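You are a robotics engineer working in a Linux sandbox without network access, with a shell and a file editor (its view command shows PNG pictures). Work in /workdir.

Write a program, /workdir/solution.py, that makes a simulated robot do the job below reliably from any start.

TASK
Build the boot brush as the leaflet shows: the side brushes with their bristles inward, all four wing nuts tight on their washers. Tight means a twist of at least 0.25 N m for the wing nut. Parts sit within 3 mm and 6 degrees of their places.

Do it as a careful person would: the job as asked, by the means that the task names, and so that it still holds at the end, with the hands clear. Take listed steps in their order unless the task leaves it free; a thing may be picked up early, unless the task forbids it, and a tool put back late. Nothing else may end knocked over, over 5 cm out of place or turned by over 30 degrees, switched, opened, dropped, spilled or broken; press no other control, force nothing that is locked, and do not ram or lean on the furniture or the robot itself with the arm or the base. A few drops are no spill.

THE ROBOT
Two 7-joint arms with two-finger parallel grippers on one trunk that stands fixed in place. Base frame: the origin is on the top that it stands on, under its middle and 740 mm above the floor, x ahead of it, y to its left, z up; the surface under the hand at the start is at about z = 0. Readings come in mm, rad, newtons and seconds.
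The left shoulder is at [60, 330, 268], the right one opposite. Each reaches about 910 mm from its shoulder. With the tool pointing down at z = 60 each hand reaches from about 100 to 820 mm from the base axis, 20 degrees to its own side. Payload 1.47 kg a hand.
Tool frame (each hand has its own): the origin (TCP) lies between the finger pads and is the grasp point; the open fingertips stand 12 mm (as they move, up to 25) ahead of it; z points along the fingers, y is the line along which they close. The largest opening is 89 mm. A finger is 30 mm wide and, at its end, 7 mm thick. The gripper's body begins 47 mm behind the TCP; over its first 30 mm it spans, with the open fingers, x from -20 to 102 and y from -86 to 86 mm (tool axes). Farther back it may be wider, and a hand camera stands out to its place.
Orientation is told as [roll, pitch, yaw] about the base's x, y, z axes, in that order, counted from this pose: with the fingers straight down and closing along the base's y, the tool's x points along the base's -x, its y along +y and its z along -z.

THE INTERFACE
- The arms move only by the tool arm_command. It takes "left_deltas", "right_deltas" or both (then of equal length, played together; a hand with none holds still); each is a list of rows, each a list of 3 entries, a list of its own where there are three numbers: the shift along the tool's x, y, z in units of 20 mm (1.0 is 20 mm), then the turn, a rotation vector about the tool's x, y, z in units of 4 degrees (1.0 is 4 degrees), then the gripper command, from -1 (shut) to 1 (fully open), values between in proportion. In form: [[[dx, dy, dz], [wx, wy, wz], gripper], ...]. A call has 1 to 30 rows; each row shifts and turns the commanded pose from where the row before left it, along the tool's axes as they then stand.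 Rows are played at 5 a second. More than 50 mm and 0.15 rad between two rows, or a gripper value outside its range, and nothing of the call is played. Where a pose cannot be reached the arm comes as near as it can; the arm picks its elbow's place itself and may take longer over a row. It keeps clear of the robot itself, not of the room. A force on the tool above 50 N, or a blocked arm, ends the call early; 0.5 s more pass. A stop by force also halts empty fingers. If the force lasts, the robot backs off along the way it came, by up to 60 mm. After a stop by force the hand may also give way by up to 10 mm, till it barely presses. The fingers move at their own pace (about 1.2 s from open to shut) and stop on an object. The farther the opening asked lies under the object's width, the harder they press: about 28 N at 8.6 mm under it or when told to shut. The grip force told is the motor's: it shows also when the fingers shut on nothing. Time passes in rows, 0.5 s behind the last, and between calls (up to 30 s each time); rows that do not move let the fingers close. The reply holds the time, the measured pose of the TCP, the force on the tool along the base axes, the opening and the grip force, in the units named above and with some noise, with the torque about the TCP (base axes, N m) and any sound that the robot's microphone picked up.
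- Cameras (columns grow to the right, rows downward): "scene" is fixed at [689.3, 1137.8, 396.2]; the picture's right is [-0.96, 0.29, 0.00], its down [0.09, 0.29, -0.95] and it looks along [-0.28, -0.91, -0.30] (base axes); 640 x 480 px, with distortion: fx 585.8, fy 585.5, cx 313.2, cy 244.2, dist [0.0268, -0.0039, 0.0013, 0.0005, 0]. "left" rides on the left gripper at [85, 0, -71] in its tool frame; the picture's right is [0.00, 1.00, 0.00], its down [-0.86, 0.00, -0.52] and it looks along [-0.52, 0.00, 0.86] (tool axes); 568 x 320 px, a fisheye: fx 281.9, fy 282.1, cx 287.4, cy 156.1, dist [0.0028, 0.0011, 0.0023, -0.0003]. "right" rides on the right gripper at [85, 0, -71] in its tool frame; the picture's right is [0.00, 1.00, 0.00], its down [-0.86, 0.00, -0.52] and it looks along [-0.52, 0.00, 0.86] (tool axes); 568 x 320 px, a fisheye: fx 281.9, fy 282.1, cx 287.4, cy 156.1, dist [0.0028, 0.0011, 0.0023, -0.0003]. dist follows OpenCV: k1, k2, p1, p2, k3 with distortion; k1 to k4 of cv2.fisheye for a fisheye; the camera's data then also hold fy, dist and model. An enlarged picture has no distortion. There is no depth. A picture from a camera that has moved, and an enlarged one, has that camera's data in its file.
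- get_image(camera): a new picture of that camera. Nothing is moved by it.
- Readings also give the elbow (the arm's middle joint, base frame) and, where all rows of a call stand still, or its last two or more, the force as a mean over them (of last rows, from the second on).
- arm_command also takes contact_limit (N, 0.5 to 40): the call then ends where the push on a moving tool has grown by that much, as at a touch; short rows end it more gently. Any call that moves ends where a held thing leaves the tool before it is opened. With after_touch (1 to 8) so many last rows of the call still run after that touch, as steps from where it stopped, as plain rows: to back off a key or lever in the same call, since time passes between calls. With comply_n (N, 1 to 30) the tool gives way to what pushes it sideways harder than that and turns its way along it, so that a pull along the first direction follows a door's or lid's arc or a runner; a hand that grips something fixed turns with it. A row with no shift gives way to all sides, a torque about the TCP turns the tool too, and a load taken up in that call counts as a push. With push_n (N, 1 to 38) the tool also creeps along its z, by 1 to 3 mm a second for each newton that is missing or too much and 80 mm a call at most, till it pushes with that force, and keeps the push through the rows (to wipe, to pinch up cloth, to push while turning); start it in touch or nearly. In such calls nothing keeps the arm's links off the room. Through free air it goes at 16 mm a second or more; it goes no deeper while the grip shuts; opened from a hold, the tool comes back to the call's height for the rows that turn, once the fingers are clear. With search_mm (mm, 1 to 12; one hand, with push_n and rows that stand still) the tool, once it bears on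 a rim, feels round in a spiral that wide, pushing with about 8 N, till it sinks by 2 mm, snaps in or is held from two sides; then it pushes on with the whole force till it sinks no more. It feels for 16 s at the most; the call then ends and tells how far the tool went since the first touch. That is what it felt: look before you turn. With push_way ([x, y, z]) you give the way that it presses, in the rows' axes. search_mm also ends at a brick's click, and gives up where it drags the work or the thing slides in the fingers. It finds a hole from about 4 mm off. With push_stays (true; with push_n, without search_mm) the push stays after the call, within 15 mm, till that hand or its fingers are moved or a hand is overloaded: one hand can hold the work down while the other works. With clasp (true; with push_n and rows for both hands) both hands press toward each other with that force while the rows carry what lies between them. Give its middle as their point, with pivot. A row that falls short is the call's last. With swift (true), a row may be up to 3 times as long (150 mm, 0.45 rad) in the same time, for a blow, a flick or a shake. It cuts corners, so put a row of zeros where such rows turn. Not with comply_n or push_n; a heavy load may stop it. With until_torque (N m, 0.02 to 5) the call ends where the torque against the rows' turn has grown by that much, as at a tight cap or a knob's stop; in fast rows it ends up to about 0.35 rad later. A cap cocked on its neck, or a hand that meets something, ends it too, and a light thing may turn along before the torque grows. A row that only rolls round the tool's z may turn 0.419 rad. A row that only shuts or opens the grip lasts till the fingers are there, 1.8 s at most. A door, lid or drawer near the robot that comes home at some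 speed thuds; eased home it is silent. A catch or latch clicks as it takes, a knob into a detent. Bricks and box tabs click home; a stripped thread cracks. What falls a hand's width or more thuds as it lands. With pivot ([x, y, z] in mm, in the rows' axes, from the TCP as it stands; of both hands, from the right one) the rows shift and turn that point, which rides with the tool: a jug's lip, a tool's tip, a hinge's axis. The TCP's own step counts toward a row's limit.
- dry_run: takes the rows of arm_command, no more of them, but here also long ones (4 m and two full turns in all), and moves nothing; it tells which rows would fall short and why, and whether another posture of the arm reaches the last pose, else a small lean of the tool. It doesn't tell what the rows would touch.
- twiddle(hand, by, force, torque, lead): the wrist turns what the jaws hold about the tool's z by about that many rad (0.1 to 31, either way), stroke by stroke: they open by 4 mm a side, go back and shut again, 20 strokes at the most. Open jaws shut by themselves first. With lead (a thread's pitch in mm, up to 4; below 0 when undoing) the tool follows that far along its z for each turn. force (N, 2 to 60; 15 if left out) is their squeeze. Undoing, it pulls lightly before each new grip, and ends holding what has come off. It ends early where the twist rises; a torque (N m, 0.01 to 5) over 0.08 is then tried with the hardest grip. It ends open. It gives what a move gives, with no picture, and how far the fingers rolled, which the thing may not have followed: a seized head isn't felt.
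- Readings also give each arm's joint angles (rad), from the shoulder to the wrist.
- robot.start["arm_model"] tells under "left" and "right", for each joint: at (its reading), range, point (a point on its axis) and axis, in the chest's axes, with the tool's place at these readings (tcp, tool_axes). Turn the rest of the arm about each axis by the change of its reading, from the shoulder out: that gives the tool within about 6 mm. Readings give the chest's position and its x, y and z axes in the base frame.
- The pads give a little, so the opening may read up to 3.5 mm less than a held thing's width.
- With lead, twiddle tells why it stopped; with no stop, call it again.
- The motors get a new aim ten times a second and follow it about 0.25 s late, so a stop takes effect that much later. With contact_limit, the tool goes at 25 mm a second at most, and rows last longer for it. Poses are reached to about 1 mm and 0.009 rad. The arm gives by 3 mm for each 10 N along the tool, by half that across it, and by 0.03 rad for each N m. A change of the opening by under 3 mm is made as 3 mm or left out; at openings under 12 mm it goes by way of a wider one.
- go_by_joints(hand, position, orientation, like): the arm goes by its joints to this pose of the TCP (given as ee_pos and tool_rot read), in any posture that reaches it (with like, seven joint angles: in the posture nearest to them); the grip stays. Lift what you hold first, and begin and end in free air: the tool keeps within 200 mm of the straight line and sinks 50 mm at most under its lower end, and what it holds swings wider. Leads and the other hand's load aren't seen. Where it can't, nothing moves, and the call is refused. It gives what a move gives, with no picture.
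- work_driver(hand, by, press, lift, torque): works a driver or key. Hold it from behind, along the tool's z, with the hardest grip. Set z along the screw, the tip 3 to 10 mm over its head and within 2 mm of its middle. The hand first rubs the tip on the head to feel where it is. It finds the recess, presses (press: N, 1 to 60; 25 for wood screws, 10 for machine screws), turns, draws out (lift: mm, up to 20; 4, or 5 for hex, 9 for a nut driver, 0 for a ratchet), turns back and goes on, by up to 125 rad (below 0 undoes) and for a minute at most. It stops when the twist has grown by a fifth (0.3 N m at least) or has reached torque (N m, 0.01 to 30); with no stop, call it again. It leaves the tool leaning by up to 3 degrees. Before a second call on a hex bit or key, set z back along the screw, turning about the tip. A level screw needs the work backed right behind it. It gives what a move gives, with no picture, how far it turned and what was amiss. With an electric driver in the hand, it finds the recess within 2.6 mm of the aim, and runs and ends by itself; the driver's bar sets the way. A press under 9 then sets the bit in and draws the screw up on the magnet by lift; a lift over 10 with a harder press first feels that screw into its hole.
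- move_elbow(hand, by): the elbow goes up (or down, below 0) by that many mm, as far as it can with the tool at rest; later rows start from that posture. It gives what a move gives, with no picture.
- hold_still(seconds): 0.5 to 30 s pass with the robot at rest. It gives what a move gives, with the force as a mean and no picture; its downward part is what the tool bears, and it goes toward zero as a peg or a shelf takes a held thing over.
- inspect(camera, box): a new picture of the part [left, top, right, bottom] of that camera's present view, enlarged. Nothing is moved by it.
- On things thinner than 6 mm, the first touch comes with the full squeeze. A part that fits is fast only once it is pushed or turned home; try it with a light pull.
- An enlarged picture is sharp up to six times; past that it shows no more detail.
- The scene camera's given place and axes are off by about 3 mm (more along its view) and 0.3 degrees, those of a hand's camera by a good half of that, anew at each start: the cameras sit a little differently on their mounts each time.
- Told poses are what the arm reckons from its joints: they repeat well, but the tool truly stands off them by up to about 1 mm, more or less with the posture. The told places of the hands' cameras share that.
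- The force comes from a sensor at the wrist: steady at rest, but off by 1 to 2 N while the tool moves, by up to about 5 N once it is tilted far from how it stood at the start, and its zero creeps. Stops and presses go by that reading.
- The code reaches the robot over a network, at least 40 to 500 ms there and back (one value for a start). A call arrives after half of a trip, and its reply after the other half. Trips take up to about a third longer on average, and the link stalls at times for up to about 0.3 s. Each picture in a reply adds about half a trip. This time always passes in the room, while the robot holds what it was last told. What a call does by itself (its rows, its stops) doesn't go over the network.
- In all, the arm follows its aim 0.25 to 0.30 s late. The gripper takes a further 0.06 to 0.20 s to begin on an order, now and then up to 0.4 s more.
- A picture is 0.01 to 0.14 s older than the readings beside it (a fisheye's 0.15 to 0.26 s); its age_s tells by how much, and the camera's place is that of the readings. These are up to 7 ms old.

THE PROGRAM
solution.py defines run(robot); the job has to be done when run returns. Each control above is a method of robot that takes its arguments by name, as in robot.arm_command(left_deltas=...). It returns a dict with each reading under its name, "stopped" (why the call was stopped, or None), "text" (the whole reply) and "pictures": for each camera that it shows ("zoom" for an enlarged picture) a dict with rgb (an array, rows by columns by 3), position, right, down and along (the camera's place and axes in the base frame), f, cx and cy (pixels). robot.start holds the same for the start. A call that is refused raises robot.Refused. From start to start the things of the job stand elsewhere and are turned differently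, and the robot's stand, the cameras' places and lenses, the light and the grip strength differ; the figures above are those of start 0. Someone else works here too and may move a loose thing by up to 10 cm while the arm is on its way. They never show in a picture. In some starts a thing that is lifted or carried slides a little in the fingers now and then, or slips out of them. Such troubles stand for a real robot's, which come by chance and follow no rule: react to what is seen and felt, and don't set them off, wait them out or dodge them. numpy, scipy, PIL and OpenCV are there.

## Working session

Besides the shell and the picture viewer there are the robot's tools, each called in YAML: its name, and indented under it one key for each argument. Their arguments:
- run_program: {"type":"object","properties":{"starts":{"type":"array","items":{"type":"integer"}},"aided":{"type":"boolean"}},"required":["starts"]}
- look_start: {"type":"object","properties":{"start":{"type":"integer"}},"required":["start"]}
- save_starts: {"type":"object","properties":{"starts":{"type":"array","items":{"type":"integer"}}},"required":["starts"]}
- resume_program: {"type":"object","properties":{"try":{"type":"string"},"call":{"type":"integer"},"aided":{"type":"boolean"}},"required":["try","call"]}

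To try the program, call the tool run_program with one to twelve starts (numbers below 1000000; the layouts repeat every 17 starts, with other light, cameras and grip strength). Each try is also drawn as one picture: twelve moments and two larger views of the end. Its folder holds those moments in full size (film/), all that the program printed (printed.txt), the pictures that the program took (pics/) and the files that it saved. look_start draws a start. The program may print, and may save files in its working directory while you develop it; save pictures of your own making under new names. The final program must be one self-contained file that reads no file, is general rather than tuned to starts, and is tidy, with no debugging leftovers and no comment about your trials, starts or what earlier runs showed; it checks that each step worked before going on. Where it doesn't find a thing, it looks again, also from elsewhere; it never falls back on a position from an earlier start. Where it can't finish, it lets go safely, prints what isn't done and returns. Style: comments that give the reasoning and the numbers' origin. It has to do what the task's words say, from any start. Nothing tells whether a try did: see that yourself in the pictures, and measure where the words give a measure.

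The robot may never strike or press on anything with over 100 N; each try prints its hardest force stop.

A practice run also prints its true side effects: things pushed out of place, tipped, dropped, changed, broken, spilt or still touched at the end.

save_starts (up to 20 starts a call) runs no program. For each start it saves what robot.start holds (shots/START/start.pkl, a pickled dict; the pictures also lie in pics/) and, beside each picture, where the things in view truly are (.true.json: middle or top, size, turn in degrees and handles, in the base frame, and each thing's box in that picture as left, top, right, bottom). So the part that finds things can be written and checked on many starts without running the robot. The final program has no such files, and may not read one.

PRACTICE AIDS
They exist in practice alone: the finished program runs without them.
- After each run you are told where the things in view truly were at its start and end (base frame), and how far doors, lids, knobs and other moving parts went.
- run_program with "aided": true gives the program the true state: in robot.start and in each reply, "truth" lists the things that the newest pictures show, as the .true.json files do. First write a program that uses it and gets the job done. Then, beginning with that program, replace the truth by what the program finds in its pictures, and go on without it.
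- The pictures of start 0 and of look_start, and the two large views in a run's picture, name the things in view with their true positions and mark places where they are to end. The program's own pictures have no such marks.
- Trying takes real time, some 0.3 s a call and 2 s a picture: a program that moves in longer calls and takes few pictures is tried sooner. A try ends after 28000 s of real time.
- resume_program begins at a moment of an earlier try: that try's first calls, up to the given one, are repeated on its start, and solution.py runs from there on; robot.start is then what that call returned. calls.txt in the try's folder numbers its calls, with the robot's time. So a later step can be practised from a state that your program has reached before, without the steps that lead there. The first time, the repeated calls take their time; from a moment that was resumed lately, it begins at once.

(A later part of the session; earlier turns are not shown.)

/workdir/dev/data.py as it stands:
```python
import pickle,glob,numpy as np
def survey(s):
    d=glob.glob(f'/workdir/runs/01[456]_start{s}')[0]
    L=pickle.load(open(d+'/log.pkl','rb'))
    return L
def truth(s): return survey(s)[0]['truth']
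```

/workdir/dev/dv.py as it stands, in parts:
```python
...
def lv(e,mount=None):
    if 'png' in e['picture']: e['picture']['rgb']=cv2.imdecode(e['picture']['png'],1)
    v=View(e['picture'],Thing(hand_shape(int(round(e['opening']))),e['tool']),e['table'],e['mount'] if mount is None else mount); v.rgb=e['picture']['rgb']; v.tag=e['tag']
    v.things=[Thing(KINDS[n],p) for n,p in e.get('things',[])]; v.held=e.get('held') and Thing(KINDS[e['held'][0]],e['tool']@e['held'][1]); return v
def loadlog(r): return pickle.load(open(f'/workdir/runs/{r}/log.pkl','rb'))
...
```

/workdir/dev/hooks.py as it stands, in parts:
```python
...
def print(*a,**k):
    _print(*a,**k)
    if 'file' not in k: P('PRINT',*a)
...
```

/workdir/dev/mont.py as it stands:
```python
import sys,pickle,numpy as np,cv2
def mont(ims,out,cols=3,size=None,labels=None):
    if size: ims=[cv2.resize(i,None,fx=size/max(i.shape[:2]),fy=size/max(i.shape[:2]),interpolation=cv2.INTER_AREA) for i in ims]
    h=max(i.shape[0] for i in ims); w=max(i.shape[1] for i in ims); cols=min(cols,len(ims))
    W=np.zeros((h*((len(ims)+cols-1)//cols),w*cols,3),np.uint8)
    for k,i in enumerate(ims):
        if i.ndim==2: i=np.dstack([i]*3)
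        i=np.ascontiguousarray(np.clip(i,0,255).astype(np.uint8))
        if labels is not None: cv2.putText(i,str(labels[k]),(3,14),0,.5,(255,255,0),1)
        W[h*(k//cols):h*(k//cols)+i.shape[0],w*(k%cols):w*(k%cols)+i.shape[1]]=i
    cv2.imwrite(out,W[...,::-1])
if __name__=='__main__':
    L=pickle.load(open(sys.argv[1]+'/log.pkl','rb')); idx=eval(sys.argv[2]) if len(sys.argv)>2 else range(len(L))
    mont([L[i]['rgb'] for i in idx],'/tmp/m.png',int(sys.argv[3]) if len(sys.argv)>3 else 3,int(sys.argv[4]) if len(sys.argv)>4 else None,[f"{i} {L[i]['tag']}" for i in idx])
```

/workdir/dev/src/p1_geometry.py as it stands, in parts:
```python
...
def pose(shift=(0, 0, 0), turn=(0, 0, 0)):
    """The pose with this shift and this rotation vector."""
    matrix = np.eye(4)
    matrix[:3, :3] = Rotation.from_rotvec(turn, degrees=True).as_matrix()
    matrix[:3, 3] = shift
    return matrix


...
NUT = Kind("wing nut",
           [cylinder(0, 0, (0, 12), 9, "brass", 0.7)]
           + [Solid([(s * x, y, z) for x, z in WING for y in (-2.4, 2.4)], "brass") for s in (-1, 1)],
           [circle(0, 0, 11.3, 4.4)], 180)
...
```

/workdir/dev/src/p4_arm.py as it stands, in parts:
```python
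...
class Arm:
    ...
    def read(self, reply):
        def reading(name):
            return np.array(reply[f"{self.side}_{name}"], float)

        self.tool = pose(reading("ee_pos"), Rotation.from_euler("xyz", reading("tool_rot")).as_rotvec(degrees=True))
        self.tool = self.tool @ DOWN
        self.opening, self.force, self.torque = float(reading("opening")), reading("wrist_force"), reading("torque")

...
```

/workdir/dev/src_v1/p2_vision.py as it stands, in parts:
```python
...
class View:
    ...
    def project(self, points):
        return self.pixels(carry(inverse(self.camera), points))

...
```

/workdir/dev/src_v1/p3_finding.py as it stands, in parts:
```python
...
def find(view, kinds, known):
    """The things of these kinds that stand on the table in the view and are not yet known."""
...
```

```bash
cd /workdir; cat dev/hooks.py dev/x_undo.py dev/dv.py dev/show.py dev/tplan.py dev/mk.sh; ls runs | tail -30
```

```text
# ---- dev hooks
import pickle as _pk, traceback as _tb, time as _time, sys as _sys
np.set_printoptions(precision=2,suppress=True,linewidth=190)
LOG=[]; TAG=['']; _F=open('trace.txt','w'); _N=[0]; _T=[0.]; _TRUTH=[None]; _JOB=[None]; _J=[None]
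def P(*a): print(f'[{_N[0]} {_T[0]:.0f}s]',*a,file=_F,flush=True)
_print=print
def print(*a,**k):
    _print(*a,**k)
    if 'file' not in k: P('PRINT',*a)
class _Rob:
    def __init__(s,r): s._r=r; s.start=r.start; s.Refused=r.Refused
    def __getattr__(s,n):
        f=getattr(s._r,n)
        def g(**k):
            r=f(**k); _N[0]+=1; _T[0]=r.get('time_s',_T[0])
            if 'left_joint angles' in r: _J[0]=np.array(r['left_joint angles'])
            if 'truth' in r: _TRUTH[0]=r['truth']
            extra=[l for l in r['text'].split('\n') if l and not l.startswith(('left_','right_','left joints','right joints','chest','time_s','stopped in'))]
            if n=='arm_command' and (r['stopped'] or extra): P('   stop:',(r['stopped'] or '')[:70],extra)
            if n=='dry_run' and 'fall short' in r['text']: P('   dry:',r['text'][:150])
            return r
        return g
_View_init=View.__init__
def _vi(self,picture,hand,table,mount):
    _View_init(self,picture,hand,table,mount); self.n=len(LOG); j=_JOB[0]
    d={k:picture[k] for k in('f','cx','cy')}; d['png']=cv2.imencode('.png',picture['rgb'])[1]
    LOG.append(dict(picture=d,tool=hand.pose,opening=hand.kind.solids[3].corners[:,1].max()*-2,table=table,mount=np.array(mount),tag=_sys._getframe(2).f_code.co_name,call=_N[0],
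        things=[(t.kind.name,t.pose) for t in j.bench.things()] if j and j.bench.base else [],held=(j.held.kind.name,j.held.pose.copy()) if j and j.held else None,truth=_TRUTH[0]))
View.__init__=_vi
def dump(): _pk.dump(LOG,open('log.pkl','wb'))
def _d(a,b): m=inverse(a)@b; return f'{m[:3,3]} {rotation_of(m)}'
_fit=fit
def fit(thing,view,others,spread,reach,riders=()):
    r=_fit(thing,view,others,spread,reach,riders); c=_sys._getframe(1).f_code.co_name
    if c not in('on_table','<listcomp>'): P(f'  fit {c} #{view.n}',thing.kind.name,_d(thing.pose,r[0].pose),f'{r[1]:.2f}',np.round(look_alike(r[0],view,others),2))
    return r
def _wrap(cls,name,after=None,before=None):
    f=getattr(cls,name)
    def g(s,*a,**k):
        if before: before(s,*a,**k)
        r=f(s,*a,**k)
        if after: after(s,r,*a,**k)
        return r
    setattr(cls,name,g)
def _st(a): return f'at {a.tool[:3,3]} e {_d(a.aim,a.tool)} F {a.force} T {a.torque} op {a.opening}'
_wrap(Job,'__init__',lambda s,r,*a:_JOB.__setitem__(0,s))
def tilt_of(tool): return np.degrees(np.arcsin(tool[2, 0]))
_wrap(Job,'calibrate',lambda s,r:P('mount',s.arm.mount,len(r),'base',s.bench.base.pose[:2,3],round(heading(s.bench.base.pose),1)))
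_wrap(Job,'survey',lambda s,r:P('survey',[(t.kind.name[:3],*t.pose[:2,3].round().astype(int).tolist(),round(t.score,2)) for t in s.bench.loose]))
_wrap(Job,'choose',lambda s,r,k,se:P('=====',k.name,'pick',r[0].tool[:3,3].round(),f'wind {s.arm.wind(r[0].tool):.0f} tilt {tilt_of(r[0].tool):.0f} worth {r[0].worth-5*r[0].target.score:.1f} g',r[0].grasp.tool[:3,3],'seat',r[1].target[:2,3],f'wind {s.arm.wind(r[1].tool):.0f} worth {r[1].worth:.1f}'))
_wrap(Arm,'sink',lambda s,r,*a:P('  sink',np.round(a,1),r,_st(s)))
_wrap(Arm,'hold',lambda s,r,g:P('    hold',_st(s)))
_wrap(Arm,'ease',lambda s,r,d,u:P('  ease',round(d,1),r),lambda s,d,u:P('  ease from'))
_wrap(Screwing,'regrip',lambda s,r:P('  regrip',_st(s.arm)))
_wrap(Job,'seen_at',lambda s,r,p:P('  seen_at',p.kind.name,r and _d(p.pose,r.pose)))
_wrap(Job,'locate_base',lambda s,r:P('  base',s.bench.base.pose[:2,3],round(heading(s.bench.base.pose),1)))
_wrap(Arm,'settle',lambda s,r,g:P('  settled',_d(g,s.tool)))
_wrap(Job,'take',lambda s,r,p:P('  taken',s.held.pose[:3,3],_st(s.arm),'J',_J[0]))
_wrap(Screwing,'turn',lambda s,r,a,*b,**k:a>0 and P('  turn',round(a),round(s.arm.wind(s.arm.tool)),_st(s.arm)))
_run=run
def run(robot):
    t=_time.time()
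    try: _run(_Rob(robot))
    except Exception: _print(_tb.format_exc()); P(_tb.format_exc())
    finally: P('END',_time.time()-t,_time.process_time()); dump()
_build=Job.build
def _b(s):
    _build(s); dump()
    a=s.arm; out=[]
    for nut in [p for p in s.bench.built if p.kind is NUT][:2]:
        a.go(hand_pose(nut.on(s.bench.base.pose).middle+(0,0,90),a.bearing(nut.on(s.bench.base.pose).middle)+200))
        seen=s.seen_at(nut); s.take_on_stud(seen); w=Screwing(a); w.close(); T=[]
        for _ in range(15): w.turn(-3,3); T.append(round(float(a.torque[2]),2))
        P('UNDO',T); out.append(min(T)); s.let_go(WINGS_CLEAR)
    _print('undo torque',out)
Job.build=_b
import sys,glob; sys.path.insert(0,'/workdir/dev')
exec(''.join(open(f).read() for f in sorted(glob.glob('/workdir/dev/src/p*.py'))))
from data import *
from mont import mont
np.set_printoptions(precision=2,suppress=True,linewidth=170)
def mkview(p,table,mount=np.zeros(6)):
    h=p['hand']; st=p['state']; T=np.eye(4); T[:3,:3]=Rotation.from_euler('xyz',st[h+'_tool_rot']).as_matrix()@np.diag([-1,1,-1]); T[:3,3]=st[h+'_ee_pos']
    v=View(p,Thing(hand_shape(max(0,round(st[h+'_opening']))),T),table,mount); v.rgb=p['rgb']; return v
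KN={'boot brush base':BASE,'sole brush':SOLE,'mud scraper':SCRAPER,'side brush':SIDE,'green spacer':SPACER,'thick washer':WASHER,'wing nut':NUT}
def true_things(T):
    out=[]
    for t in T:
        k=KN[t['name']]; P=upright(*t['centre'][:2],t['foot_top_z'][0],t['yaw']+(90 if k in(SOLE,SCRAPER) else 0))
        if k is SIDE: P=P@upright(0,-14.5)
        out.append(Thing(k,P))
    return out
def draw(v,things,others=(),scale=1,hand=False):
    im=cv2.resize(v.rgb,None,fx=scale,fy=scale,interpolation=cv2.INTER_CUBIC).copy()
    for t in things:
        P,_,c=model_edges(t,v,[o for o in others if o is not t])
        for q in v.project(carry(t.pose,P)): cv2.circle(im,tuple(((q+.5)*scale-.5).round().astype(int)),0 if scale<2 else 1,(255,0,255),-1)
    if hand:
        m=cv2.resize(v.covered([v.hand]).astype(np.uint8),None,fx=scale,fy=scale); cv2.drawContours(im,cv2.findContours(m,cv2.RETR_LIST,cv2.CHAIN_APPROX_NONE)[0],-1,(0,255,0),1)
    return im
KINDS={k.name:k for k in(BASE,*PARTS)}
def lv(e,mount=None):
    if 'png' in e['picture']: e['picture']['rgb']=cv2.imdecode(e['picture']['png'],1)
    v=View(e['picture'],Thing(hand_shape(int(round(e['opening']))),e['tool']),e['table'],e['mount'] if mount is None else mount); v.rgb=e['picture']['rgb']; v.tag=e['tag']
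    v.things=[Thing(KINDS[n],p) for n,p in e.get('things',[])]; v.held=e.get('held') and Thing(KINDS[e['held'][0]],e['tool']@e['held'][1]); return v
def loadlog(r): return pickle.load(open(f'/workdir/runs/{r}/log.pkl','rb'))
def bench_of(s):
    d=pickle.load(open('/workdir/dev/benches.pkl','rb'))[s]; B=Bench(); B.base=Thing(BASE,d['base']); B.room=d['room']
    for n,p,sc in d['loose']: t=Thing(KINDS[n],p); t.score=sc; B.loose.append(t)
    return B
def tilt_of(tool): return np.degrees(np.arcsin(tool[2, 0]))
exec(open('/workdir/dev/dv.py').read())
L=loadlog(sys.argv[1]); ims=[]; idx=eval(sys.argv[2]); nxt=len(sys.argv)>5
for i in idx:
    v=lv(L[i]); w=lv(L[min(i+1,len(L)-1)]) if nxt else v
    th=w.things+([v.held] if v.held else [])
    im=v.rgb.copy()
    for t in th:
        Pp,_,c=model_edges(t,v,[o for o in th if o is not t])
        for q in v.project(carry(t.pose,Pp)): cv2.circle(im,tuple(q.round().astype(int)),1 if t.kind is BASE else 0,(255,0,255) if t.kind is BASE else (255,255,0),-1)
    ims.append(im)
mont(ims,'/tmp/m.png',int(sys.argv[3]) if len(sys.argv)>3 else 3,int(sys.argv[4]) if len(sys.argv)>4 and int(sys.argv[4]) else None,[f"{i} {L[i]['tag']}" for i in idx])
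exec(open('/workdir/dev/dv.py').read())
import time
class FA(Arm):
    def __init__(s): s.side='left'; s.lane=LANE; s.shoulder=np.array([60,330,268.])
arm=FA()
for s in eval(sys.argv[1]):
    B=bench_of(s); out=[]; t0=time.time()
    for kind,seats in STEPS:
        seats=list(seats)
        while seats and B.lying(kind):
            ways=grasps(kind); pr=best_pair(list(picks(B,arm,kind,ways)),list(places(B,arm,kind,ways,seats)))
            if not pr:
                out.append(f'!!{kind.name} {[t.pose[:2,3].round() for t in B.lying(kind)]}'); B.loose=[t for t in B.loose if t.kind is not kind]; break
            p,q=pr; B.loose.remove(p.target); B.built.append(Thing(kind,q.target)); seats=[x for x in seats if x is not q.target]
            w=p.worth-5*p.target.score
            if abs(tilt_of(p.tool))>1 or w<7 or q.worth<6 and kind not in(SPACER,NUT) or kind in (SOLE,SCRAPER): out.append(f'{kind.name[:3]} r{arm.radius(p.tool[:3,3]):.0f} t{tilt_of(p.tool):.0f} x{p.grasp.tool[0,3]:.0f} z{p.grasp.tool[2,3]:.0f} w{arm.wind(p.tool):.0f}/{arm.wind(q.tool):.0f} {w:.0f}/{q.worth:.0f}')
    print(s,f'{time.time()-t0:.0f}s',' | '.join(out),flush=True)
#!/bin/bash
cd /workdir; cat dev/src/p*.py dev/hooks.py $1 > solution.py; python3 -m pyflakes solution.py 2>/dev/null; python3 -m py_compile solution.py
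020_start19
021_start19
022_start19
023_start20
023_start21
023_start22
023_start23
023_start24
023_start25
023_start26
023_start27
024_start0
025_start28
025_start29
025_start31
025_start36
025_start38
025_start40
025_start43
025_start44
026_start28
026_start36
027_start28
027_start29
027_start31
027_start36
027_start38
027_start40
027_start43
027_start44
```

```bash
cd /workdir; cat runs/027_start29/printed.txt | head -30; grep -n "survey\|=====\|PRINT" runs/027_start29/trace.txt | cut -c1-420 | tail -22; python3 - <<'E'
exec(open('/workdir/dev/dv.py').read())
L=loadlog('027_start29')
print([(i,e['tag'][:6]) for i,e in enumerate(L)])
E
```

```text
Trying again: no side brush is in sight and in reach.
Trying again: no side brush is in sight and in reach.
Trying again: no side brush is in sight and in reach.
Trying again: no side brush is in sight and in reach.
Trying again: no side brush is in sight and in reach.
Trying again: no side brush is in sight and in reach.
Trying again: no side brush is in sight and in reach.
Trying again: no side brush is in sight and in reach.
Stopped: no side brush is in sight and in reach.
Not done: 1 x side brush to fit, 4 x washer to fit, 4 x wing nut to fit, 4 x wing nut to tighten.
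4:[38 77s] survey [('was', 493, 554, 0.79), ('sid', 699, 303, 0.68), ('was', 623, 509, 0.96), ('sol', 506, 423, 0.82), ('scr', 584, 450, 0.9), ('spa', 593, 203, 0.93), ('spa', 606, 341, 0.93), ('win', 689, 468, 0.78), ('win', 665, 382, 0.76), ('sid', 385, -90, 0.94), ('sol', 193, 168, 0.72), ('scr', 182, 63, 0.74), ('spa', 318, 43, 0.86), ('spa', 282, 74, 0.84), ('win', 179, -76, 0.77), ('win', 235, -37, 0.74), ('was
5:[41 77s] ===== sole brush pick [506. 423.  47.] wind 128 tilt -0 worth 10.0 g [ 0.   0.  47.3] seat [-36.   0.] wind 150 worth 10.0
29:[76 130s] ===== sole brush pick [197. 163.  50.] wind 182 tilt -15 worth 10.0 g [-6.03  0.   50.38] seat [36.  0.] wind 141 worth 7.0
54:[112 182s] ===== scraper pick [581. 453.  43.] wind 121 tilt 12 worth 10.0 g [ 5.17  0.   43.44] seat [-100.    0.] wind 160 worth 10.0
80:[149 237s] ===== scraper pick [179.  67.  43.] wind 199 tilt 12 worth 10.0 g [ 5.17  0.   43.44] seat [100.   0.] wind 133 worth 10.0
104:[182 288s] ===== spacer pick [607. 341.  49.] wind 183 tilt 0 worth 10.0 g [ 0.   0.  49.3] seat [-95. -92.] wind 164 worth 2.7
129:[216 341s] ===== spacer pick [318.  43.  49.] wind 186 tilt 0 worth 10.0 g [ 0.   0.  49.3] seat [95. 92.] wind 213 worth 2.7
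154:[251 392s] ===== spacer pick [593. 203.  49.] wind 210 tilt -0 worth 10.0 g [ 0.   0.  49.3] seat [ 95. -92.] wind 142 worth 2.7
178:[285 444s] ===== spacer pick [282.  73.  49.] wind 173 tilt -0 worth 10.0 g [ 0.   0.  49.3] seat [-95.  92.] wind 151 worth 1.3
205:[321 496s] ===== side brush pick [ 364. -110.   37.] wind 128 tilt -0 worth 10.0 g [-25.    14.5   37.16] seat [ 0. 92.] wind 222 worth 10.0
237:[356 555s] PRINT Trying again: no side brush is in sight and in reach.
240:[363 565s] PRINT Trying again: no side brush is in sight and in reach.
243:[370 574s] PRINT Trying again: no side brush is in sight and in reach.
246:[377 583s] PRINT Trying again: no side brush is in sight and in reach.
249:[384 592s] PRINT Trying again: no side brush is in sight and in reach.
252:[391 600s] PRINT Trying again: no side brush is in sight and in reach.
255:[401 614s] PRINT Trying again: no side brush is in sight and in reach.
258:[411 630s] PRINT Trying again: no side brush is in sight and in reach.
261:[418 640s] PRINT Stopped: no side brush is in sight and in reach.
262:[419 644s] PRINT Not done: 1 x side brush to fit, 4 x washer to fit, 4 x wing nut to fit, 4 x wing nut to tighten.
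[(0, 'look_a'), (1, 'look_a'), (2, 'look_a'), (3, 'look_a'), (4, 'look_a'), (5, 'look_a'), (6, 'look_a'), (7, 'look_a'), (8, 'look_a'), (9, 'look_a'), (10, 'look_a'), (11, 'take'), (12, 'take'), (13, 'sight'), (14, 'seen_a'), (15, 'take'), (16, 'take'), (17, 'sight'), (18, 'seen_a'), (19, 'take'), (20, 'take'), (21, 'sight'), (22, 'seen_a'), (23, 'take'), (24, 'take'), (25, 'sight'), (26, 'seen_a'), (27, 'take'), (28, 'take'), (29, 'sight'), (30, 'seen_a'), (31, 'take'), (32, 'take'), (33, 'sight'), (34, 'seen_a'), (35, 'take'), (36, 'take'), (37, 'sight'), (38, 'seen_a'), (39, 'take'), (40, 'take'), (41, 'sight'), (42, 'seen_a'), (43, 'take'), (44, 'take'), (45, 'sight'), (46, 'seen_a'), (47, 'look_a'), (48, 'look_a'), (49, 'look_a'), (50, 'look_a'), (51, 'look_a'), (52, 'look_a'), (53, 'look_a'), (54, 'look_a'), (55, 'look_a'), (56, 'look_a')]
```

look_start:
  start: 29

```text
time_s: 0.0
left_ee_pos: [362.1, 518.8, 312.5]
left_tool_rot: [-0.005, 0.0, 0.0]
left_wrist_force: [0.0, 0.0, 0.0]
left_torque: [0.0, 0.0, 0.0]
left_opening: 88.8
left_gripper_force: 0.2
left_joint angles: [-1.012, -0.45, 0.365, 2.199, 0.162, 1.374, 2.428]
left_elbow: [31.9, 250.0, 552.7]
right_ee_pos: [384.3, 76.0, 308.3]
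right_tool_rot: [0.0, 0.0, 0.0]
right_wrist_force: [0.0, 0.0, 0.0]
right_torque: [0.0, 0.0, 0.0]
right_opening: 88.8
right_gripper_force: 0.1
right_joint angles: [0.826, 0.138, 0.079, 1.644, -0.01, 1.36, -2.238]
right_elbow: [120.0, -259.1, 550.9]
chest position: [-0.2, -0.0, 267.9]
chest axes: [[1.0, 0.0, 0.0], [0.0, 1.0, 0.0], [0.0, 0.0, 1.0]]
pictures: runs/028_start29/pics/000_scene.png, runs/028_start29/pics/000_right.png, runs/028_start29/pics/000_left.png
```

View /workdir/runs/028_start29/pics/000_scene.png

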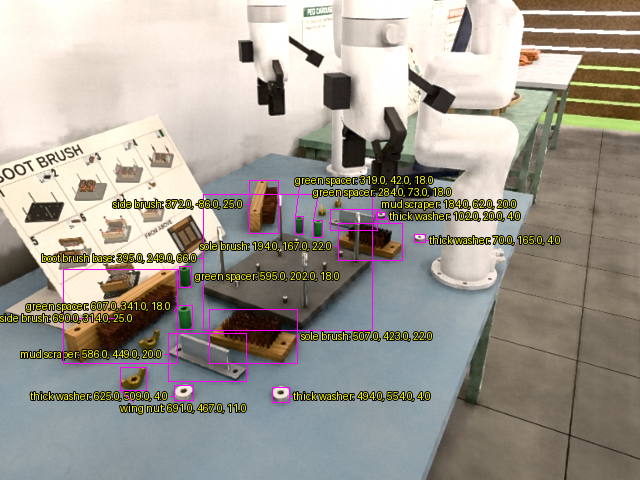

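```bash
cd /workdir; python3 dev/show.py 027_start29 '[5,6,7,8,9,10,47,53,55]' 3 480 next; grep -n "survey" runs/027_start29/trace.txt | cut -c300-900; sed -n 237,262p runs/027_start29/trace.txt | cut -c1-200
```

```text
, 182, 63, 0.74), ('spa', 318, 43, 0.86), ('spa', 282, 74, 0.84), ('win', 179, -76, 0.77), ('win', 235, -37, 0.74), ('was', 99, 21, 0.97), ('was', 67, 166, 0.89)]
[356 555s] PRINT Trying again: no side brush is in sight and in reach.
[363 565s]   fit find_base #47 base [ 2.59 -2.72 -0.  ] [ 0.    0.   -2.04] 1.00 [0.42 0.7 ]
[363 565s]   base [393.8  248.58] 40.9
[363 565s] PRINT Trying again: no side brush is in sight and in reach.
[370 574s]   fit find_base #48 base [-1.91 -1.13 -0.  ] [0.   0.   1.91] 0.99 [0.41 0.71]
[370 574s]   base [393.47 248.65] 40.8
[370 574s] PRINT Trying again: no side brush is in sight and in reach.
[377 583s]   fit find_base #49 base [-1.56 -1.68 -0.  ] [0.   0.   1.97] 0.99 [0.41 0.71]
[377 583s]   base [393.79 248.64] 40.8
[377 583s] PRINT Trying again: no side brush is in sight and in reach.
[384 592s]   fit find_base #50 base [-1.25 -1.38 -0.  ] [0. 0. 2.] 1.00 [0.41 0.71]
[384 592s]   base [393.54 248.67] 40.8
[384 592s] PRINT Trying again: no side brush is in sight and in reach.
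[391 600s]   fit find_base #51 base [-1.   -1.67 -0.  ] [0.   0.   1.99] 1.00 [0.41 0.71]
[391 600s]   base [393.71 248.59] 40.8
[391 600s] PRINT Trying again: no side brush is in sight and in reach.
[398 610s]   fit find_base #52 base [-1.04 -1.55 -0.  ] [0.   0.   2.02] 1.00 [0.41 0.71]
[398 610s]   base [393.5  248.46] 40.8
[401 614s] PRINT Trying again: no side brush is in sight and in reach.
[408 624s]   fit find_base #54 base [-0.34 -2.71 -0.  ] [ 0.    0.   -1.99] 1.00 [0.41 0.71]
[408 624s]   base [393.27 248.7 ] 40.8
[411 630s] PRINT Trying again: no side brush is in sight and in reach.
[418 640s]   fit find_base #56 base [ 1.49 -1.68 -0.  ] [0.   0.   2.01] 1.00 [0.41 0.71]
[418 640s]   base [393.18 248.59] 40.8
[418 640s] PRINT Stopped: no side brush is in sight and in reach.
[419 644s] PRINT Not done: 1 x side brush to fit, 4 x washer to fit, 4 x wing nut to fit, 4 x wing nut to tighten.
```

View /tmp/m.png

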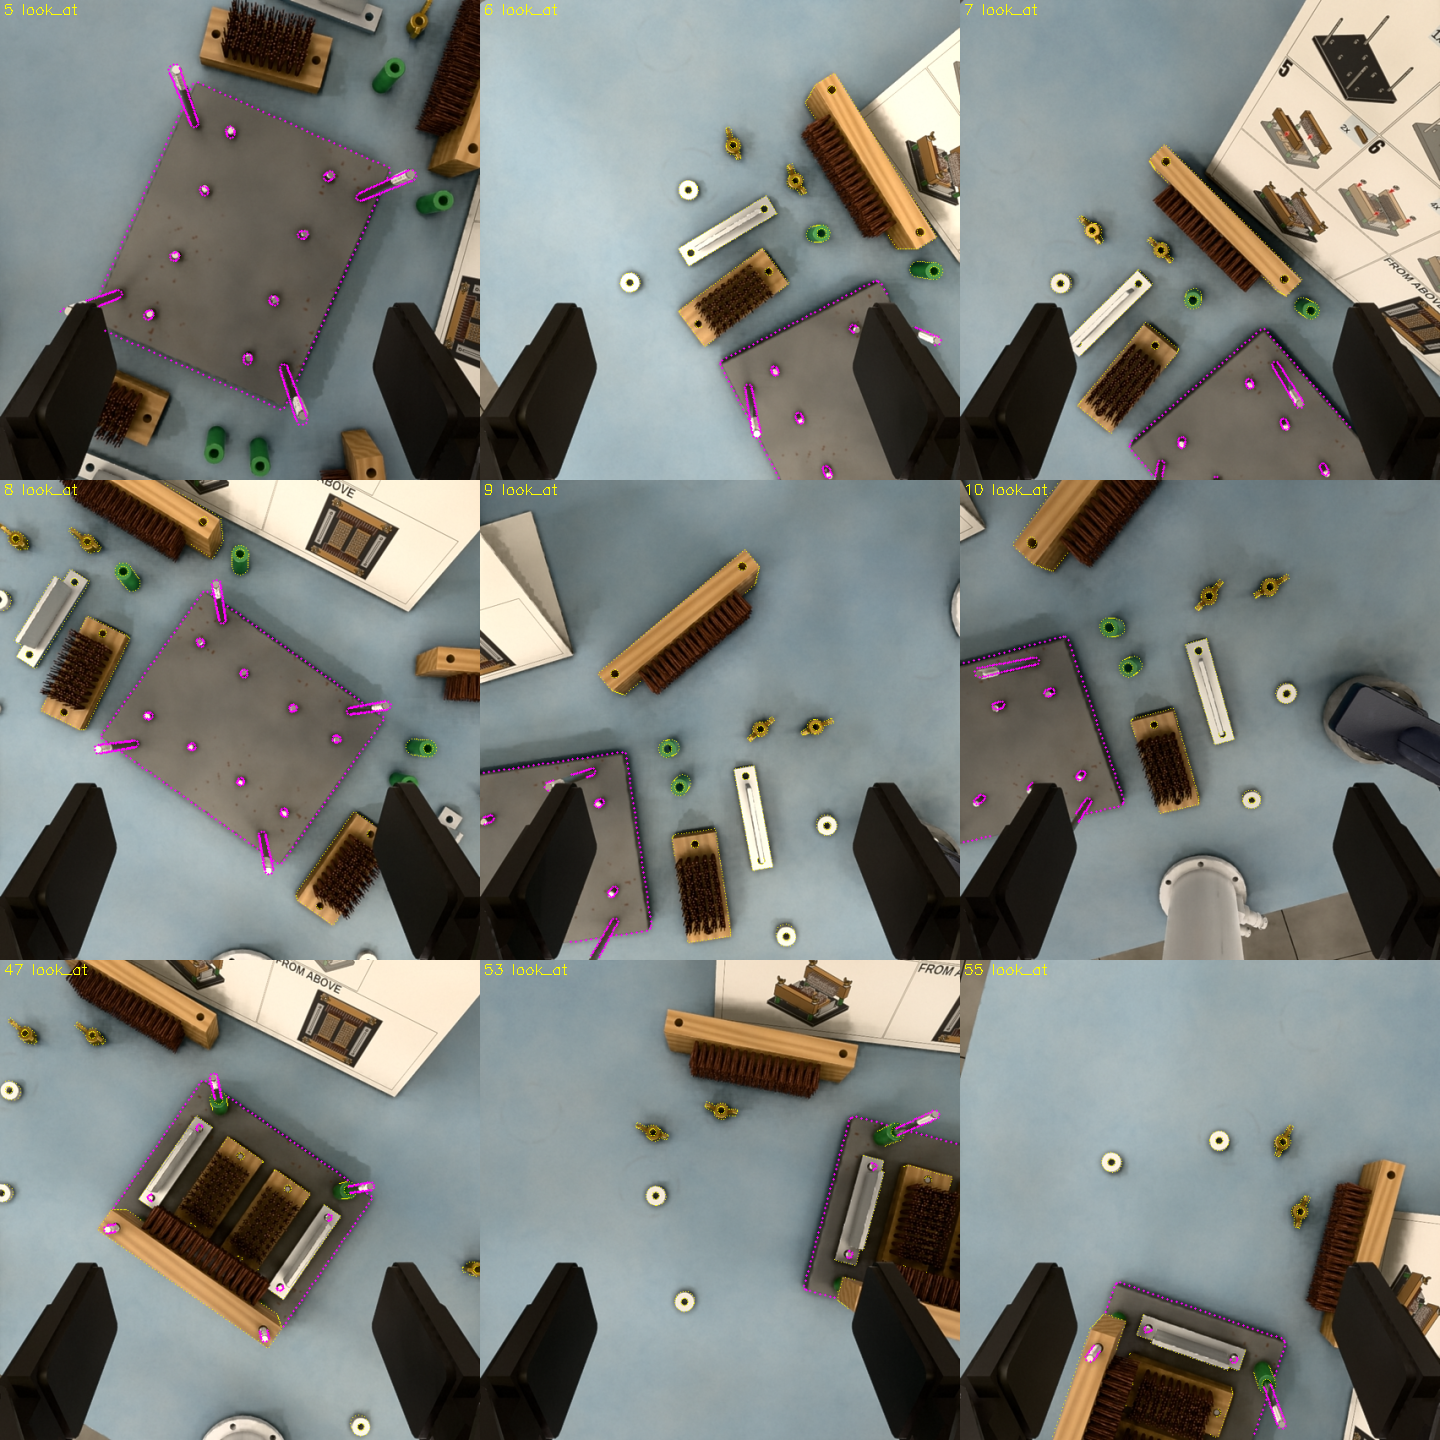

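```bash
cd /workdir; for r in runs/0{19,2}*; do [ -f $r/trace.txt ] && { n=$(grep -c "=====" $r/trace.txt); echo "$r steps=$n: $(grep PRINT $r/trace.txt | grep -v 'in sight\|Not done\|built' | sed 's/.*\] PRINT //; s/Trying again: //' | uniq -c | tr -s ' ' | tr '\n' ';' | cut -c1-420)"; }; done; ls runs/027_start44; cat runs/027_start44/printed.txt
```

```text
runs/019_start18 steps=13:  1 the washer does not go onto its seat.;
runs/019_start19 steps=8:  1 the spacer does not go onto its seat.;
runs/020_start18 steps=18: 
runs/020_start19 steps=22:  12 the fingers did not close on the washer.; 1 Not finished: 4 washer not fitted.;
runs/023_start20 steps=15:  1 the fingers did not close on the scraper.; 1 the fingers did not close on the washer.; 6 the right arm fell short of its aim.; 2 Stopped: the right arm fell short of its aim.;
runs/023_start21 steps=2:  1 the fingers met something on the way down to the sole brush.;
runs/023_start22 steps=21:  1 the left arm stopped: stopped in row 5 (left hand): the held thing left the tool; the commanded pose is now the measured one.; 2 the right arm fell short of its aim.;
runs/023_start23 steps=13:  8 the right arm fell short of its aim.; 2 Stopped: the right arm fell short of its aim.;
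runs/023_start24 steps=13:  8 the right arm fell short of its aim.; 2 Stopped: the right arm fell short of its aim.;
runs/023_start25 steps=16:  1 the fingers met something on the way down to the sole brush.; 1 the left arm stopped: stopped in row 5 (left hand): the held thing left the tool; the commanded pose is now the measured one.; 1 the right arm fell short of its aim.; 1 the fingers did not close on the washer.; 6 the right arm fell short of its aim.; 2 Stopped: the right arm fell short of its aim.;
runs/023_start26 steps=2:  1 the left arm stopped: stopped in row 5 (left hand): the held thing left the tool; the commanded pose is now the measured one.;
runs/023_start27 steps=17:  1 the spacer is not seen in the hand as it was taken.; 1 the right arm fell short of its aim.; 1 the right arm stopped: stopped in row 24 (right hand): the arm was blocked; the commanded pose is now the measured one.; 1 the fingers did not close on the washer.; 5 the right arm fell short of its aim.; 2 Stopped: the right arm fell short of its aim.;
runs/025_start28 steps=0:  1 Stopped: the arm stopped in row 27 (right hand): the force on the tool passed its limit at 59 N (the readings are from after the stop); the commanded pose is now the measured one.;
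runs/025_start29 steps=0:  1 Stopped: the arm stopped in row 26 (right hand): the force on the tool passed its limit at 54 N (the readings are from after the stop); the commanded pose is now the measured one.;
runs/025_start31 steps=0:  1 Stopped: the arm stopped in row 26 (right hand): the force on the tool passed its limit at 59 N (the readings are from after the stop); the commanded pose is now the measured one.;
runs/025_start36 steps=0:  1 Stopped: the arm stopped in row 27 (right hand): the force on the tool passed its limit at 66 N (the readings are from after the stop); the commanded pose is now the measured one.;
runs/025_start38 steps=0:  1 Stopped: the arm stopped in row 26 (right hand): the force on the tool passed its limit at 50 N (the readings are from after the stop); the commanded pose is now the measured one.;
runs/025_start40 steps=0:  1 Stopped: the arm stopped in row 26 (right hand): the force on the tool passed its limit at 64 N (the readings are from after the stop); the commanded pose is now the measured one.;
runs/025_start43 steps=0:  1 Stopped: the arm stopped in row 26 (right hand): the force on the tool passed its limit at 55 N (the readings are from after the stop); the commanded pose is now the measured one.;
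runs/025_start44 steps=0:  1 Stopped: the arm stopped in row 26 (right hand): the force on the tool passed its limit at 59 N (the readings are from after the stop); the commanded pose is now the measured one.;
runs/026_start28 steps=0: 
runs/026_start36 steps=0: 
runs/027_start28 steps=18: 
runs/027_start29 steps=9: 
runs/027_start31 steps=15:  1 the arm stopped in row 5 (left hand): the held thing left the tool; the commanded pose is now the measured one.; 1 the fingers did not close on the spacer.;
runs/027_start36 steps=20:  1 the arm stopped in row 6 (left hand): the held thing left the tool; the commanded pose is now the measured one.; 1 the arm stopped in row 5 (left hand): the held thing left the tool; the commanded pose is now the measured one.;
runs/027_start38 steps=19:  1 the fingers did not close on the spacer.;
runs/027_start40 steps=19:  1 the arm stopped in row 3 (left hand): the held thing left the tool; the commanded pose is now the measured one.;
runs/027_start43 steps=14:  1 the fingers did not close on the side brush.;
runs/027_start44 steps=26:  1 the arm stopped in row 5 (left hand): the held thing left the tool; the commanded pose is now the measured one.; 5 the fingers met something on their way down.; 1 the wing nut is not seen in the hand as it was taken.; 1 the fingers did not close on the wing nut.; 1 Stopped: the fingers did not close on the wing nut.;
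calls.txt
film
film.png
log.pkl
pics
printed.txt
solution.py
trace.txt
Trying again: the arm stopped in row 5 (left hand): the held thing left the tool; the commanded pose is now the measured one.
Trying again: the fingers met something on their way down.
Trying again: the fingers met something on their way down.
Trying again: the fingers met something on their way down.
Trying again: the fingers met something on their way down.
Trying again: the fingers met something on their way down.
Trying again: the wing nut is not seen in the hand as it was taken.
Trying again: the fingers did not close on the wing nut.
Stopped: the fingers did not close on the wing nut.
Not done: 1 x wing nut to fit, 1 x wing nut to tighten.
```

```bash
cd /workdir; for s in 28 31 36 38 40 43 44; do echo "--- $s"; grep -B4 "slipped\|not seen in the hand" runs/027_start$s/trace.txt | cut -c1-210; done 2>&1 | head -70
```

```text
--- 28
--- 31
--- 36
--- 38
--- 40
--- 43
--- 44
[1108 1867s]   settled [ 0.48 -0.81  1.  ] [ 0.   -0.11  0.01]
[1109 1869s]    stop: stopped in row 7 (left hand): the force on the tool changed by as much []
[1109 1869s]   sink [29.1  4. ] True at [133.2 -13.4  28.6] e [0. 0. 0.] [ 0.  0. -0.] F [0.3 0.2 0.5] T [-0.03  0.05 -0.01] op 30.1
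[1112 1872s]   fit in_hand #97 wing nut [2.93 1.06 0.  ] [-0.    0.   -0.25] 0.42 [0.68 0.58]
[1112 1872s] PRINT Trying again: the wing nut is not seen in the hand as it was taken.
```

```bash
cd /workdir; for r in runs/023_start{22,25,26} runs/027_start{31,36,40,44}; do echo "--- $r"; grep -n "=====\|left the tool\|taken" $r/trace.txt | grep -B2 "stop:.*left the\|stop:.*the held" | cut -c1-230; done; grep -n "left the tool" runs/027_start36/calls.txt | head; sed -n 1,3p runs/027_start36/calls.txt | cut -c1-300
```

```text
--- runs/023_start22
6:[57 86s] ===== sole brush left pick [500. 421.  29.] wind 124 tilt -0 worth 10.0 g [ 0.    0.   29.34] seat [36.  0.] wind 139 worth 10.0
10:[64 100s]   taken [ 0.59  0.13 29.9 ] at [499.1 422.1  90. ] e [ 0.04 -0.48 -0.66] [0.11 0.06 0.15] F [ 0.  -0.1 -1.2] T [ 0.01 -0.01 -0.01] op 54.0
11:[65 102s]    stop: stopped in row 5 (left hand): the held thing left the tool; the comman ['heard: thud']
--- runs/023_start25
6:[55 80s] ===== sole brush right pick [236. 118.  29.] wind 239 tilt -0 worth 10.0 g [ 0.    0.   29.34] seat [-36.   0.] wind 258 worth 9.9
13:[69 105s] ===== sole brush left pick [504. 423.  29.] wind 130 tilt -0 worth 10.0 g [ 0.    0.   29.34] seat [36.  0.] wind 147 worth 10.0
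17:[78 119s]    stop: stopped in row 5 (left hand): the held thing left the tool; the comman []
--- runs/023_start26
6:[57 99s] ===== sole brush left pick [508. 415.  29.] wind 130 tilt -0 worth 10.0 g [ 0.    0.   29.34] seat [36.  0.] wind 146 worth 10.0
10:[66 116s]    stop: stopped in row 5 (left hand): the held thing left the tool; the comman []
--- runs/027_start31
5:[42 75s] ===== sole brush pick [464. 462.  47.] wind 115 tilt 0 worth 10.0 g [ 0.   0.  47.3] seat [-36.   0.] wind 152 worth 10.0
10:[52 96s]   taken [ 0.45  0.32 47.6 ] at [462.5 461.8 107.7] e [ 0.09  0.35 -0.4 ] [ 0.   -0.11  0.07] F [-0.3 -0.4 -0.9] T [ 0.08 -0.04  0.  ] op 46.7 J [ 0.72  0.07 -1.03  2.38  0.08  0.73 -1.18]
11:[53 97s]    stop: stopped in row 5 (left hand): the held thing left the tool; the comman ['heard: thud']
--- runs/027_start36
263:[391 720s]   taken [-24.74  14.62  36.87] at [735.1 373.2  96.2] e [ 0.04 -0.22  1.73] [0.28 0.11 0.02] F [ 0.   0.2 -2.2] T [ 0.03 -0.05 -0.01] op 55.2 J [ 0.19  0.91 -0.43  1.13  0.36  1.17  0.5 ]
283:[414 756s] ===== washer pick [55. 90. 28.] wind 181 tilt -0 worth 10.0 g [ 0.    0.   27.75] seat [-95. -92.] wind 177 worth 10.0
288:[426 786s]    stop: stopped in row 6 (left hand): the held thing left the tool; the comman []
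--
404:[604 1102s]   taken [-0.02 -0.13 28.  ] at [682.9 433.6  87.4] e [ 0.68 -0.54  1.8 ] [0.   0.   0.06] F [-0.2  0.4  0.7] T [-0.02 -0.03  0.  ] op 17.9 J [ 0.23  0.77 -0.54  1.45  0.42  1.04  0.54]
479:[697 1283s] ===== wing nut pick [229. -69.  28.] wind 135 tilt 0 worth 10.0 g [ 0.   0.  27.8] seat [ 95. -92.] wind 325 worth 6.8
484:[709 1311s]    stop: stopped in row 5 (left hand): the held thing left the tool; the comman []
--- runs/027_start40
263:[394 639s] ===== washer pick [531. 560.  28.] wind 184 tilt -0 worth 10.0 g [ 0.    0.   27.75] seat [-95.  92.] wind 180 worth 10.0
268:[406 667s]   taken [-1.26  0.02 27.5 ] at [530.3 558.8  87.5] e [ 0.16 -0.42  0.25] [-0.19  0.28  0.  ] F [ 0.5  0.3 -0.4] T [-0.03  0.07  0.01] op 23.1 J [ 0.03  0.41 -0.52  2.    0.28  0.8  -0.12]
269:[407 668s]    stop: stopped in row 3 (left hand): the held thing left the tool; the comman []
--- runs/027_start44
524:[769 1223s]   taken [-0.76  0.15 27.8 ] at [716.4 384.5  87.1] e [-0.6  -1.82  1.12] [-0.   -0.23 -0.54] F [ 0.5  0.  -0.2] T [-0.02  0.06  0.  ] op 17.9 J [-0.34  0.84  0.39  1.28 -0.33  1.09  0.69]
597:[864 1402s] ===== wing nut pick [154. -31.  28.] wind 115 tilt -0 worth 8.4 g [ 0.   0.  27.8] seat [-95.  92.] wind 325 worth 5.9
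602:[876 1428s]    stop: stopped in row 5 (left hand): the held thing left the tool; the comman []
1 1.6 s arm_command
2 20.6 s arm_command
3 25.7 s arm_command
```

```bash
cd /workdir; python3 - <<'E'
exec(open('/workdir/dev/dv.py').read())
L=loadlog('027_start44')
print([(i,e['tag'][:6]) for i,e in enumerate(L)][80:])
ims=[]
for i in (86,87,88,89,90,92,94,96,97):
    v=lv(L[i]); 
    nuts=[t for t in lv(L[min(i+1,len(L)-1)]).things if t.kind is NUT and t.pose[2,3]<50]
    c=np.array([133,-13,8.])
    q=v.project(c[None])[0].round().astype(int); d=np.linalg.norm(v.camera[:3,3]-c); r=int(40*v.f/d)
    im=cv2.copyMakeBorder(v.rgb,400,400,400,400,cv2.BORDER_CONSTANT)[q[1]+400-r:q[1]+400+r,q[0]+400-r:q[0]+400+r]
    if im.size: ims.append(cv2.resize(im,(400,400),interpolation=cv2.INTER_CUBIC))
    print(i,v.tag,[t.pose[:2,3] for t in nuts],d)
mont(ims,'/tmp/m.png',3)
E
```

```text
[(80, 'look_a'), (81, 'look_a'), (82, 'take'), (83, 'take'), (84, 'sight'), (85, 'seen_a'), (86, 'take'), (87, 'look_a'), (88, 'take'), (89, 'look_a'), (90, 'take'), (91, 'look_a'), (92, 'take'), (93, 'look_a'), (94, 'take'), (95, 'look_a'), (96, 'take'), (97, 'take'), (98, 'look_a'), (99, 'take'), (100, 'look_a'), (101, 'take')]
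86 take [array([133.41, -14.5 ])] 209.5364209217448
87 look_at [array([133.41, -14.5 ])] 636.5192725897157
88 take [array([133.41, -14.5 ])] 209.0703926351413
89 look_at [array([133.41, -14.5 ])] 635.6972178000531
90 take [array([133.41, -14.5 ])] 208.21831296662248
92 take [array([133.41, -14.5 ])] 209.50662030289504
94 take [array([133.41, -14.5 ])] 208.75288152454038
96 take [array([133.41, -14.5 ])] 208.78296910705015
97 take [array([133.41, -14.5 ])] 130.38232042399568
```

View /tmp/m.png

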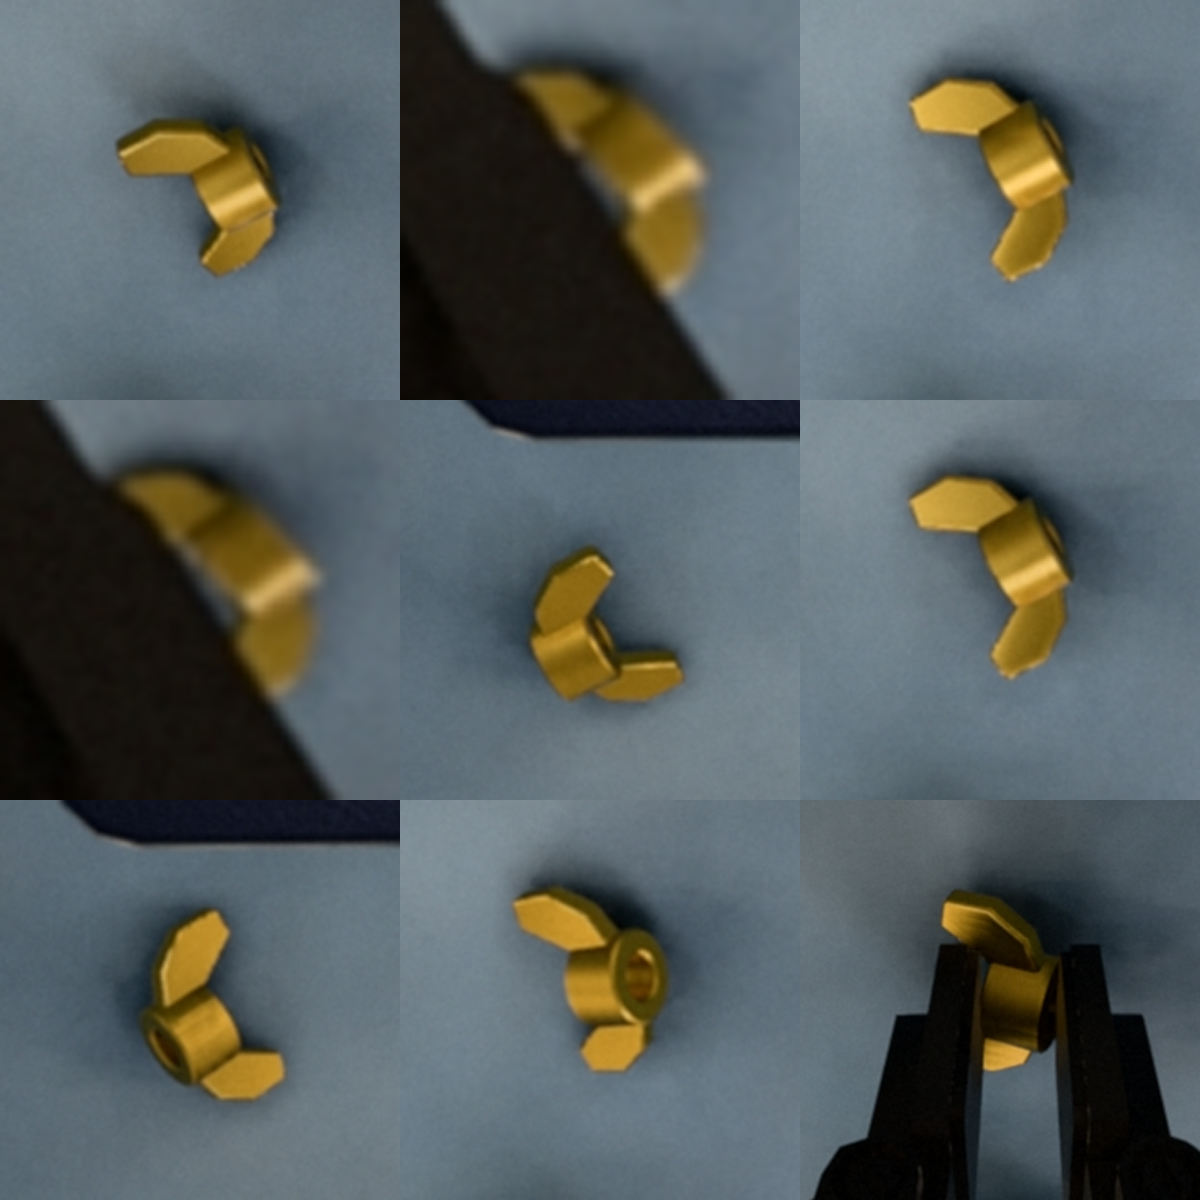

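```bash
cd /workdir; for s in 28 36 38 40; do echo "--- $s"; python3 - <<E
import re
t=open('runs/027_start$s/trace.txt').read().split('===== wing nut')[1:]
for blk in t:
    out=[]
    L=blk.split('\n')
    for a,b in zip(L,L[1:]):
        if ' turn ' in a and ' hold ' in b:
            f=re.findall(r'F \[(.*?)\] T \[(.*?)\] op (\S+)',b)[0]; F=list(map(float,f[0].split())); T=list(map(float,f[1].split()))
            Ta=float(re.findall(r'T \[(.*?)\]',a)[0].split()[2])
            out.append(f'{a.split()[4]}:{Ta:.2f}/{T[2]:.2f}({(F[0]**2+F[1]**2)**.5:.0f},{F[2]:.0f})')
    print(' '.join(out[-9:]), [l[l.find('UNDO'):][:90] for l in L if 'UNDO' in l])
E
done
```

```text
--- 28
80:0.34/0.28(1,1) 78:0.40/0.11(0,1) 76:0.43/0.33(1,1) 74:0.40/0.44(0,1) 72:0.38/0.35(0,1) 70:0.59/0.43(1,1) 68:0.43/0.45(1,1) 66:0.67/0.34(0,1) 64:0.57/0.56(1,1) []
79:0.31/0.21(1,2) 77:0.42/0.36(1,1) 75:0.42/0.37(1,1) 73:0.43/0.28(0,1) 71:0.55/0.50(0,1) []
79:0.19/0.26(1,2) 77:0.25/0.22(0,1) 75:0.31/0.21(0,2) 73:0.46/0.34(1,2) 71:0.52/0.33(1,1) 69:0.54/0.45(0,1) 67:0.48/0.54(0,1) []
104:0.31/0.26(1,1) 102:0.34/0.09(1,2) 98:0.29/0.20(0,1) 96:0.32/0.29(1,2) 94:0.52/0.50(1,2) ['UNDO [-0.11, -0.08, -0.07, -0.04, 0.0, 0.01, -0.29, -0.62, -0.55, -0.36, -0.36, -0.31, -0.', 'UNDO [-0.11, -0.1, -0.07, -0.04, -0.01, 0.03, -0.16, -0.41, -0.37, -0.31, -0.14, -0.21, -0']
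--- 36
81:0.20/0.26(0,1) 79:0.40/0.21(1,2) 77:0.23/0.23(1,1) 75:0.29/0.37(1,1) 73:0.33/0.23(0,2) 71:0.60/0.47(1,1) 69:0.56/0.51(1,1) []
 []
74:0.26/0.13(1,1) 72:0.39/0.23(0,1) 70:0.45/0.29(0,1) 68:0.46/0.30(0,1) 66:0.56/0.44(0,1) 64:0.56/0.49(1,1) []
79:0.37/0.17(1,1) 77:0.40/0.35(1,1) 75:0.25/0.33(1,1) 73:0.32/0.44(1,1) 71:0.56/0.50(1,1) []
78:0.19/0.16(1,1) 76:0.30/0.20(1,1) 74:0.24/0.24(1,1) 72:0.42/0.40(1,1) 70:0.52/0.49(1,1) ['UNDO [-0.06, -0.05, -0.02, 0.0, 0.02, 0.06, -0.34, -0.28, -0.41, -0.34, -0.28, -0.22, -0.1', 'UNDO [-0.08, -0.06, -0.03, 0.0, 0.03, 0.04, -0.28, -0.41, -0.38, -0.31, -0.19, -0.15, -0.1']
--- 38
79:0.28/0.13(1,-0) 77:0.30/0.24(1,-0) 74:0.42/0.40(1,-1) 73:0.30/0.38(1,-1) 71:0.45/0.23(1,-0) 69:0.43/0.43(1,-0) 67:0.44/0.31(1,-0) 65:0.68/0.60(1,-0) []
79:0.36/0.35(1,-0) 77:0.38/0.16(1,-0) 75:0.27/0.35(1,-0) 73:0.51/0.38(1,-0) 71:0.43/0.51(1,-0) []
79:0.30/0.21(1,-0) 77:0.35/0.22(1,-0) 75:0.45/0.18(1,0) 73:0.52/0.38(1,-0) 71:0.37/0.53(1,-0) []
80:0.18/0.30(1,-0) 78:0.39/0.19(1,-0) 76:0.38/0.32(1,-0) 74:0.39/0.26(2,-0) 72:0.34/0.33(2,-0) 70:0.49/0.28(2,-0) 68:0.43/0.48(1,-0) 67:0.50/0.56(1,0) ['UNDO [-0.08, -0.04, -0.02, 0.03, 0.06, 0.1, -0.13, -0.38, -0.42, -0.38, -0.32, -0.26, -0.1', 'UNDO [-0.06, -0.03, 0.02, 0.03, 0.05, 0.08, -0.25, -0.42, -0.34, -0.29, -0.18, -0.16, -0.1']
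--- 40
79:0.35/0.30(1,0) 77:0.40/0.09(0,0) 73:0.35/0.31(0,0) 70:0.56/0.50(1,0) []
79:0.39/0.24(1,0) 77:0.41/0.26(1,0) 75:0.40/0.44(1,0) 73:0.46/0.44(1,0) 72:0.43/0.38(1,0) 69:0.63/0.43(1,1) 68:0.56/0.60(1,0) []
80:0.31/0.21(1,0) 78:0.39/0.23(0,1) 76:0.47/0.42(1,0) 74:0.39/0.28(0,0) 72:0.57/0.41(1,0) 70:0.56/0.52(1,0) []
83:0.36/0.08(0,1) 79:0.45/0.22(0,0) 78:0.33/0.23(0,0) 76:0.35/0.48(1,0) 74:0.52/0.29(0,0) 72:0.45/0.33(0,0) 70:0.63/0.37(0,0) 68:0.53/0.61(0,0) ['UNDO [-0.05, -0.03, 0.02, 0.01, 0.06, -0.12, -0.28, -0.25, -0.13, -0.09, -0.11, -0.1, -0.0', 'UNDO [-0.08, -0.05, -0.02, -0.01, 0.02, 0.08, -0.2, -0.29, -0.42, -0.18, -0.15, -0.23, -0.']
```

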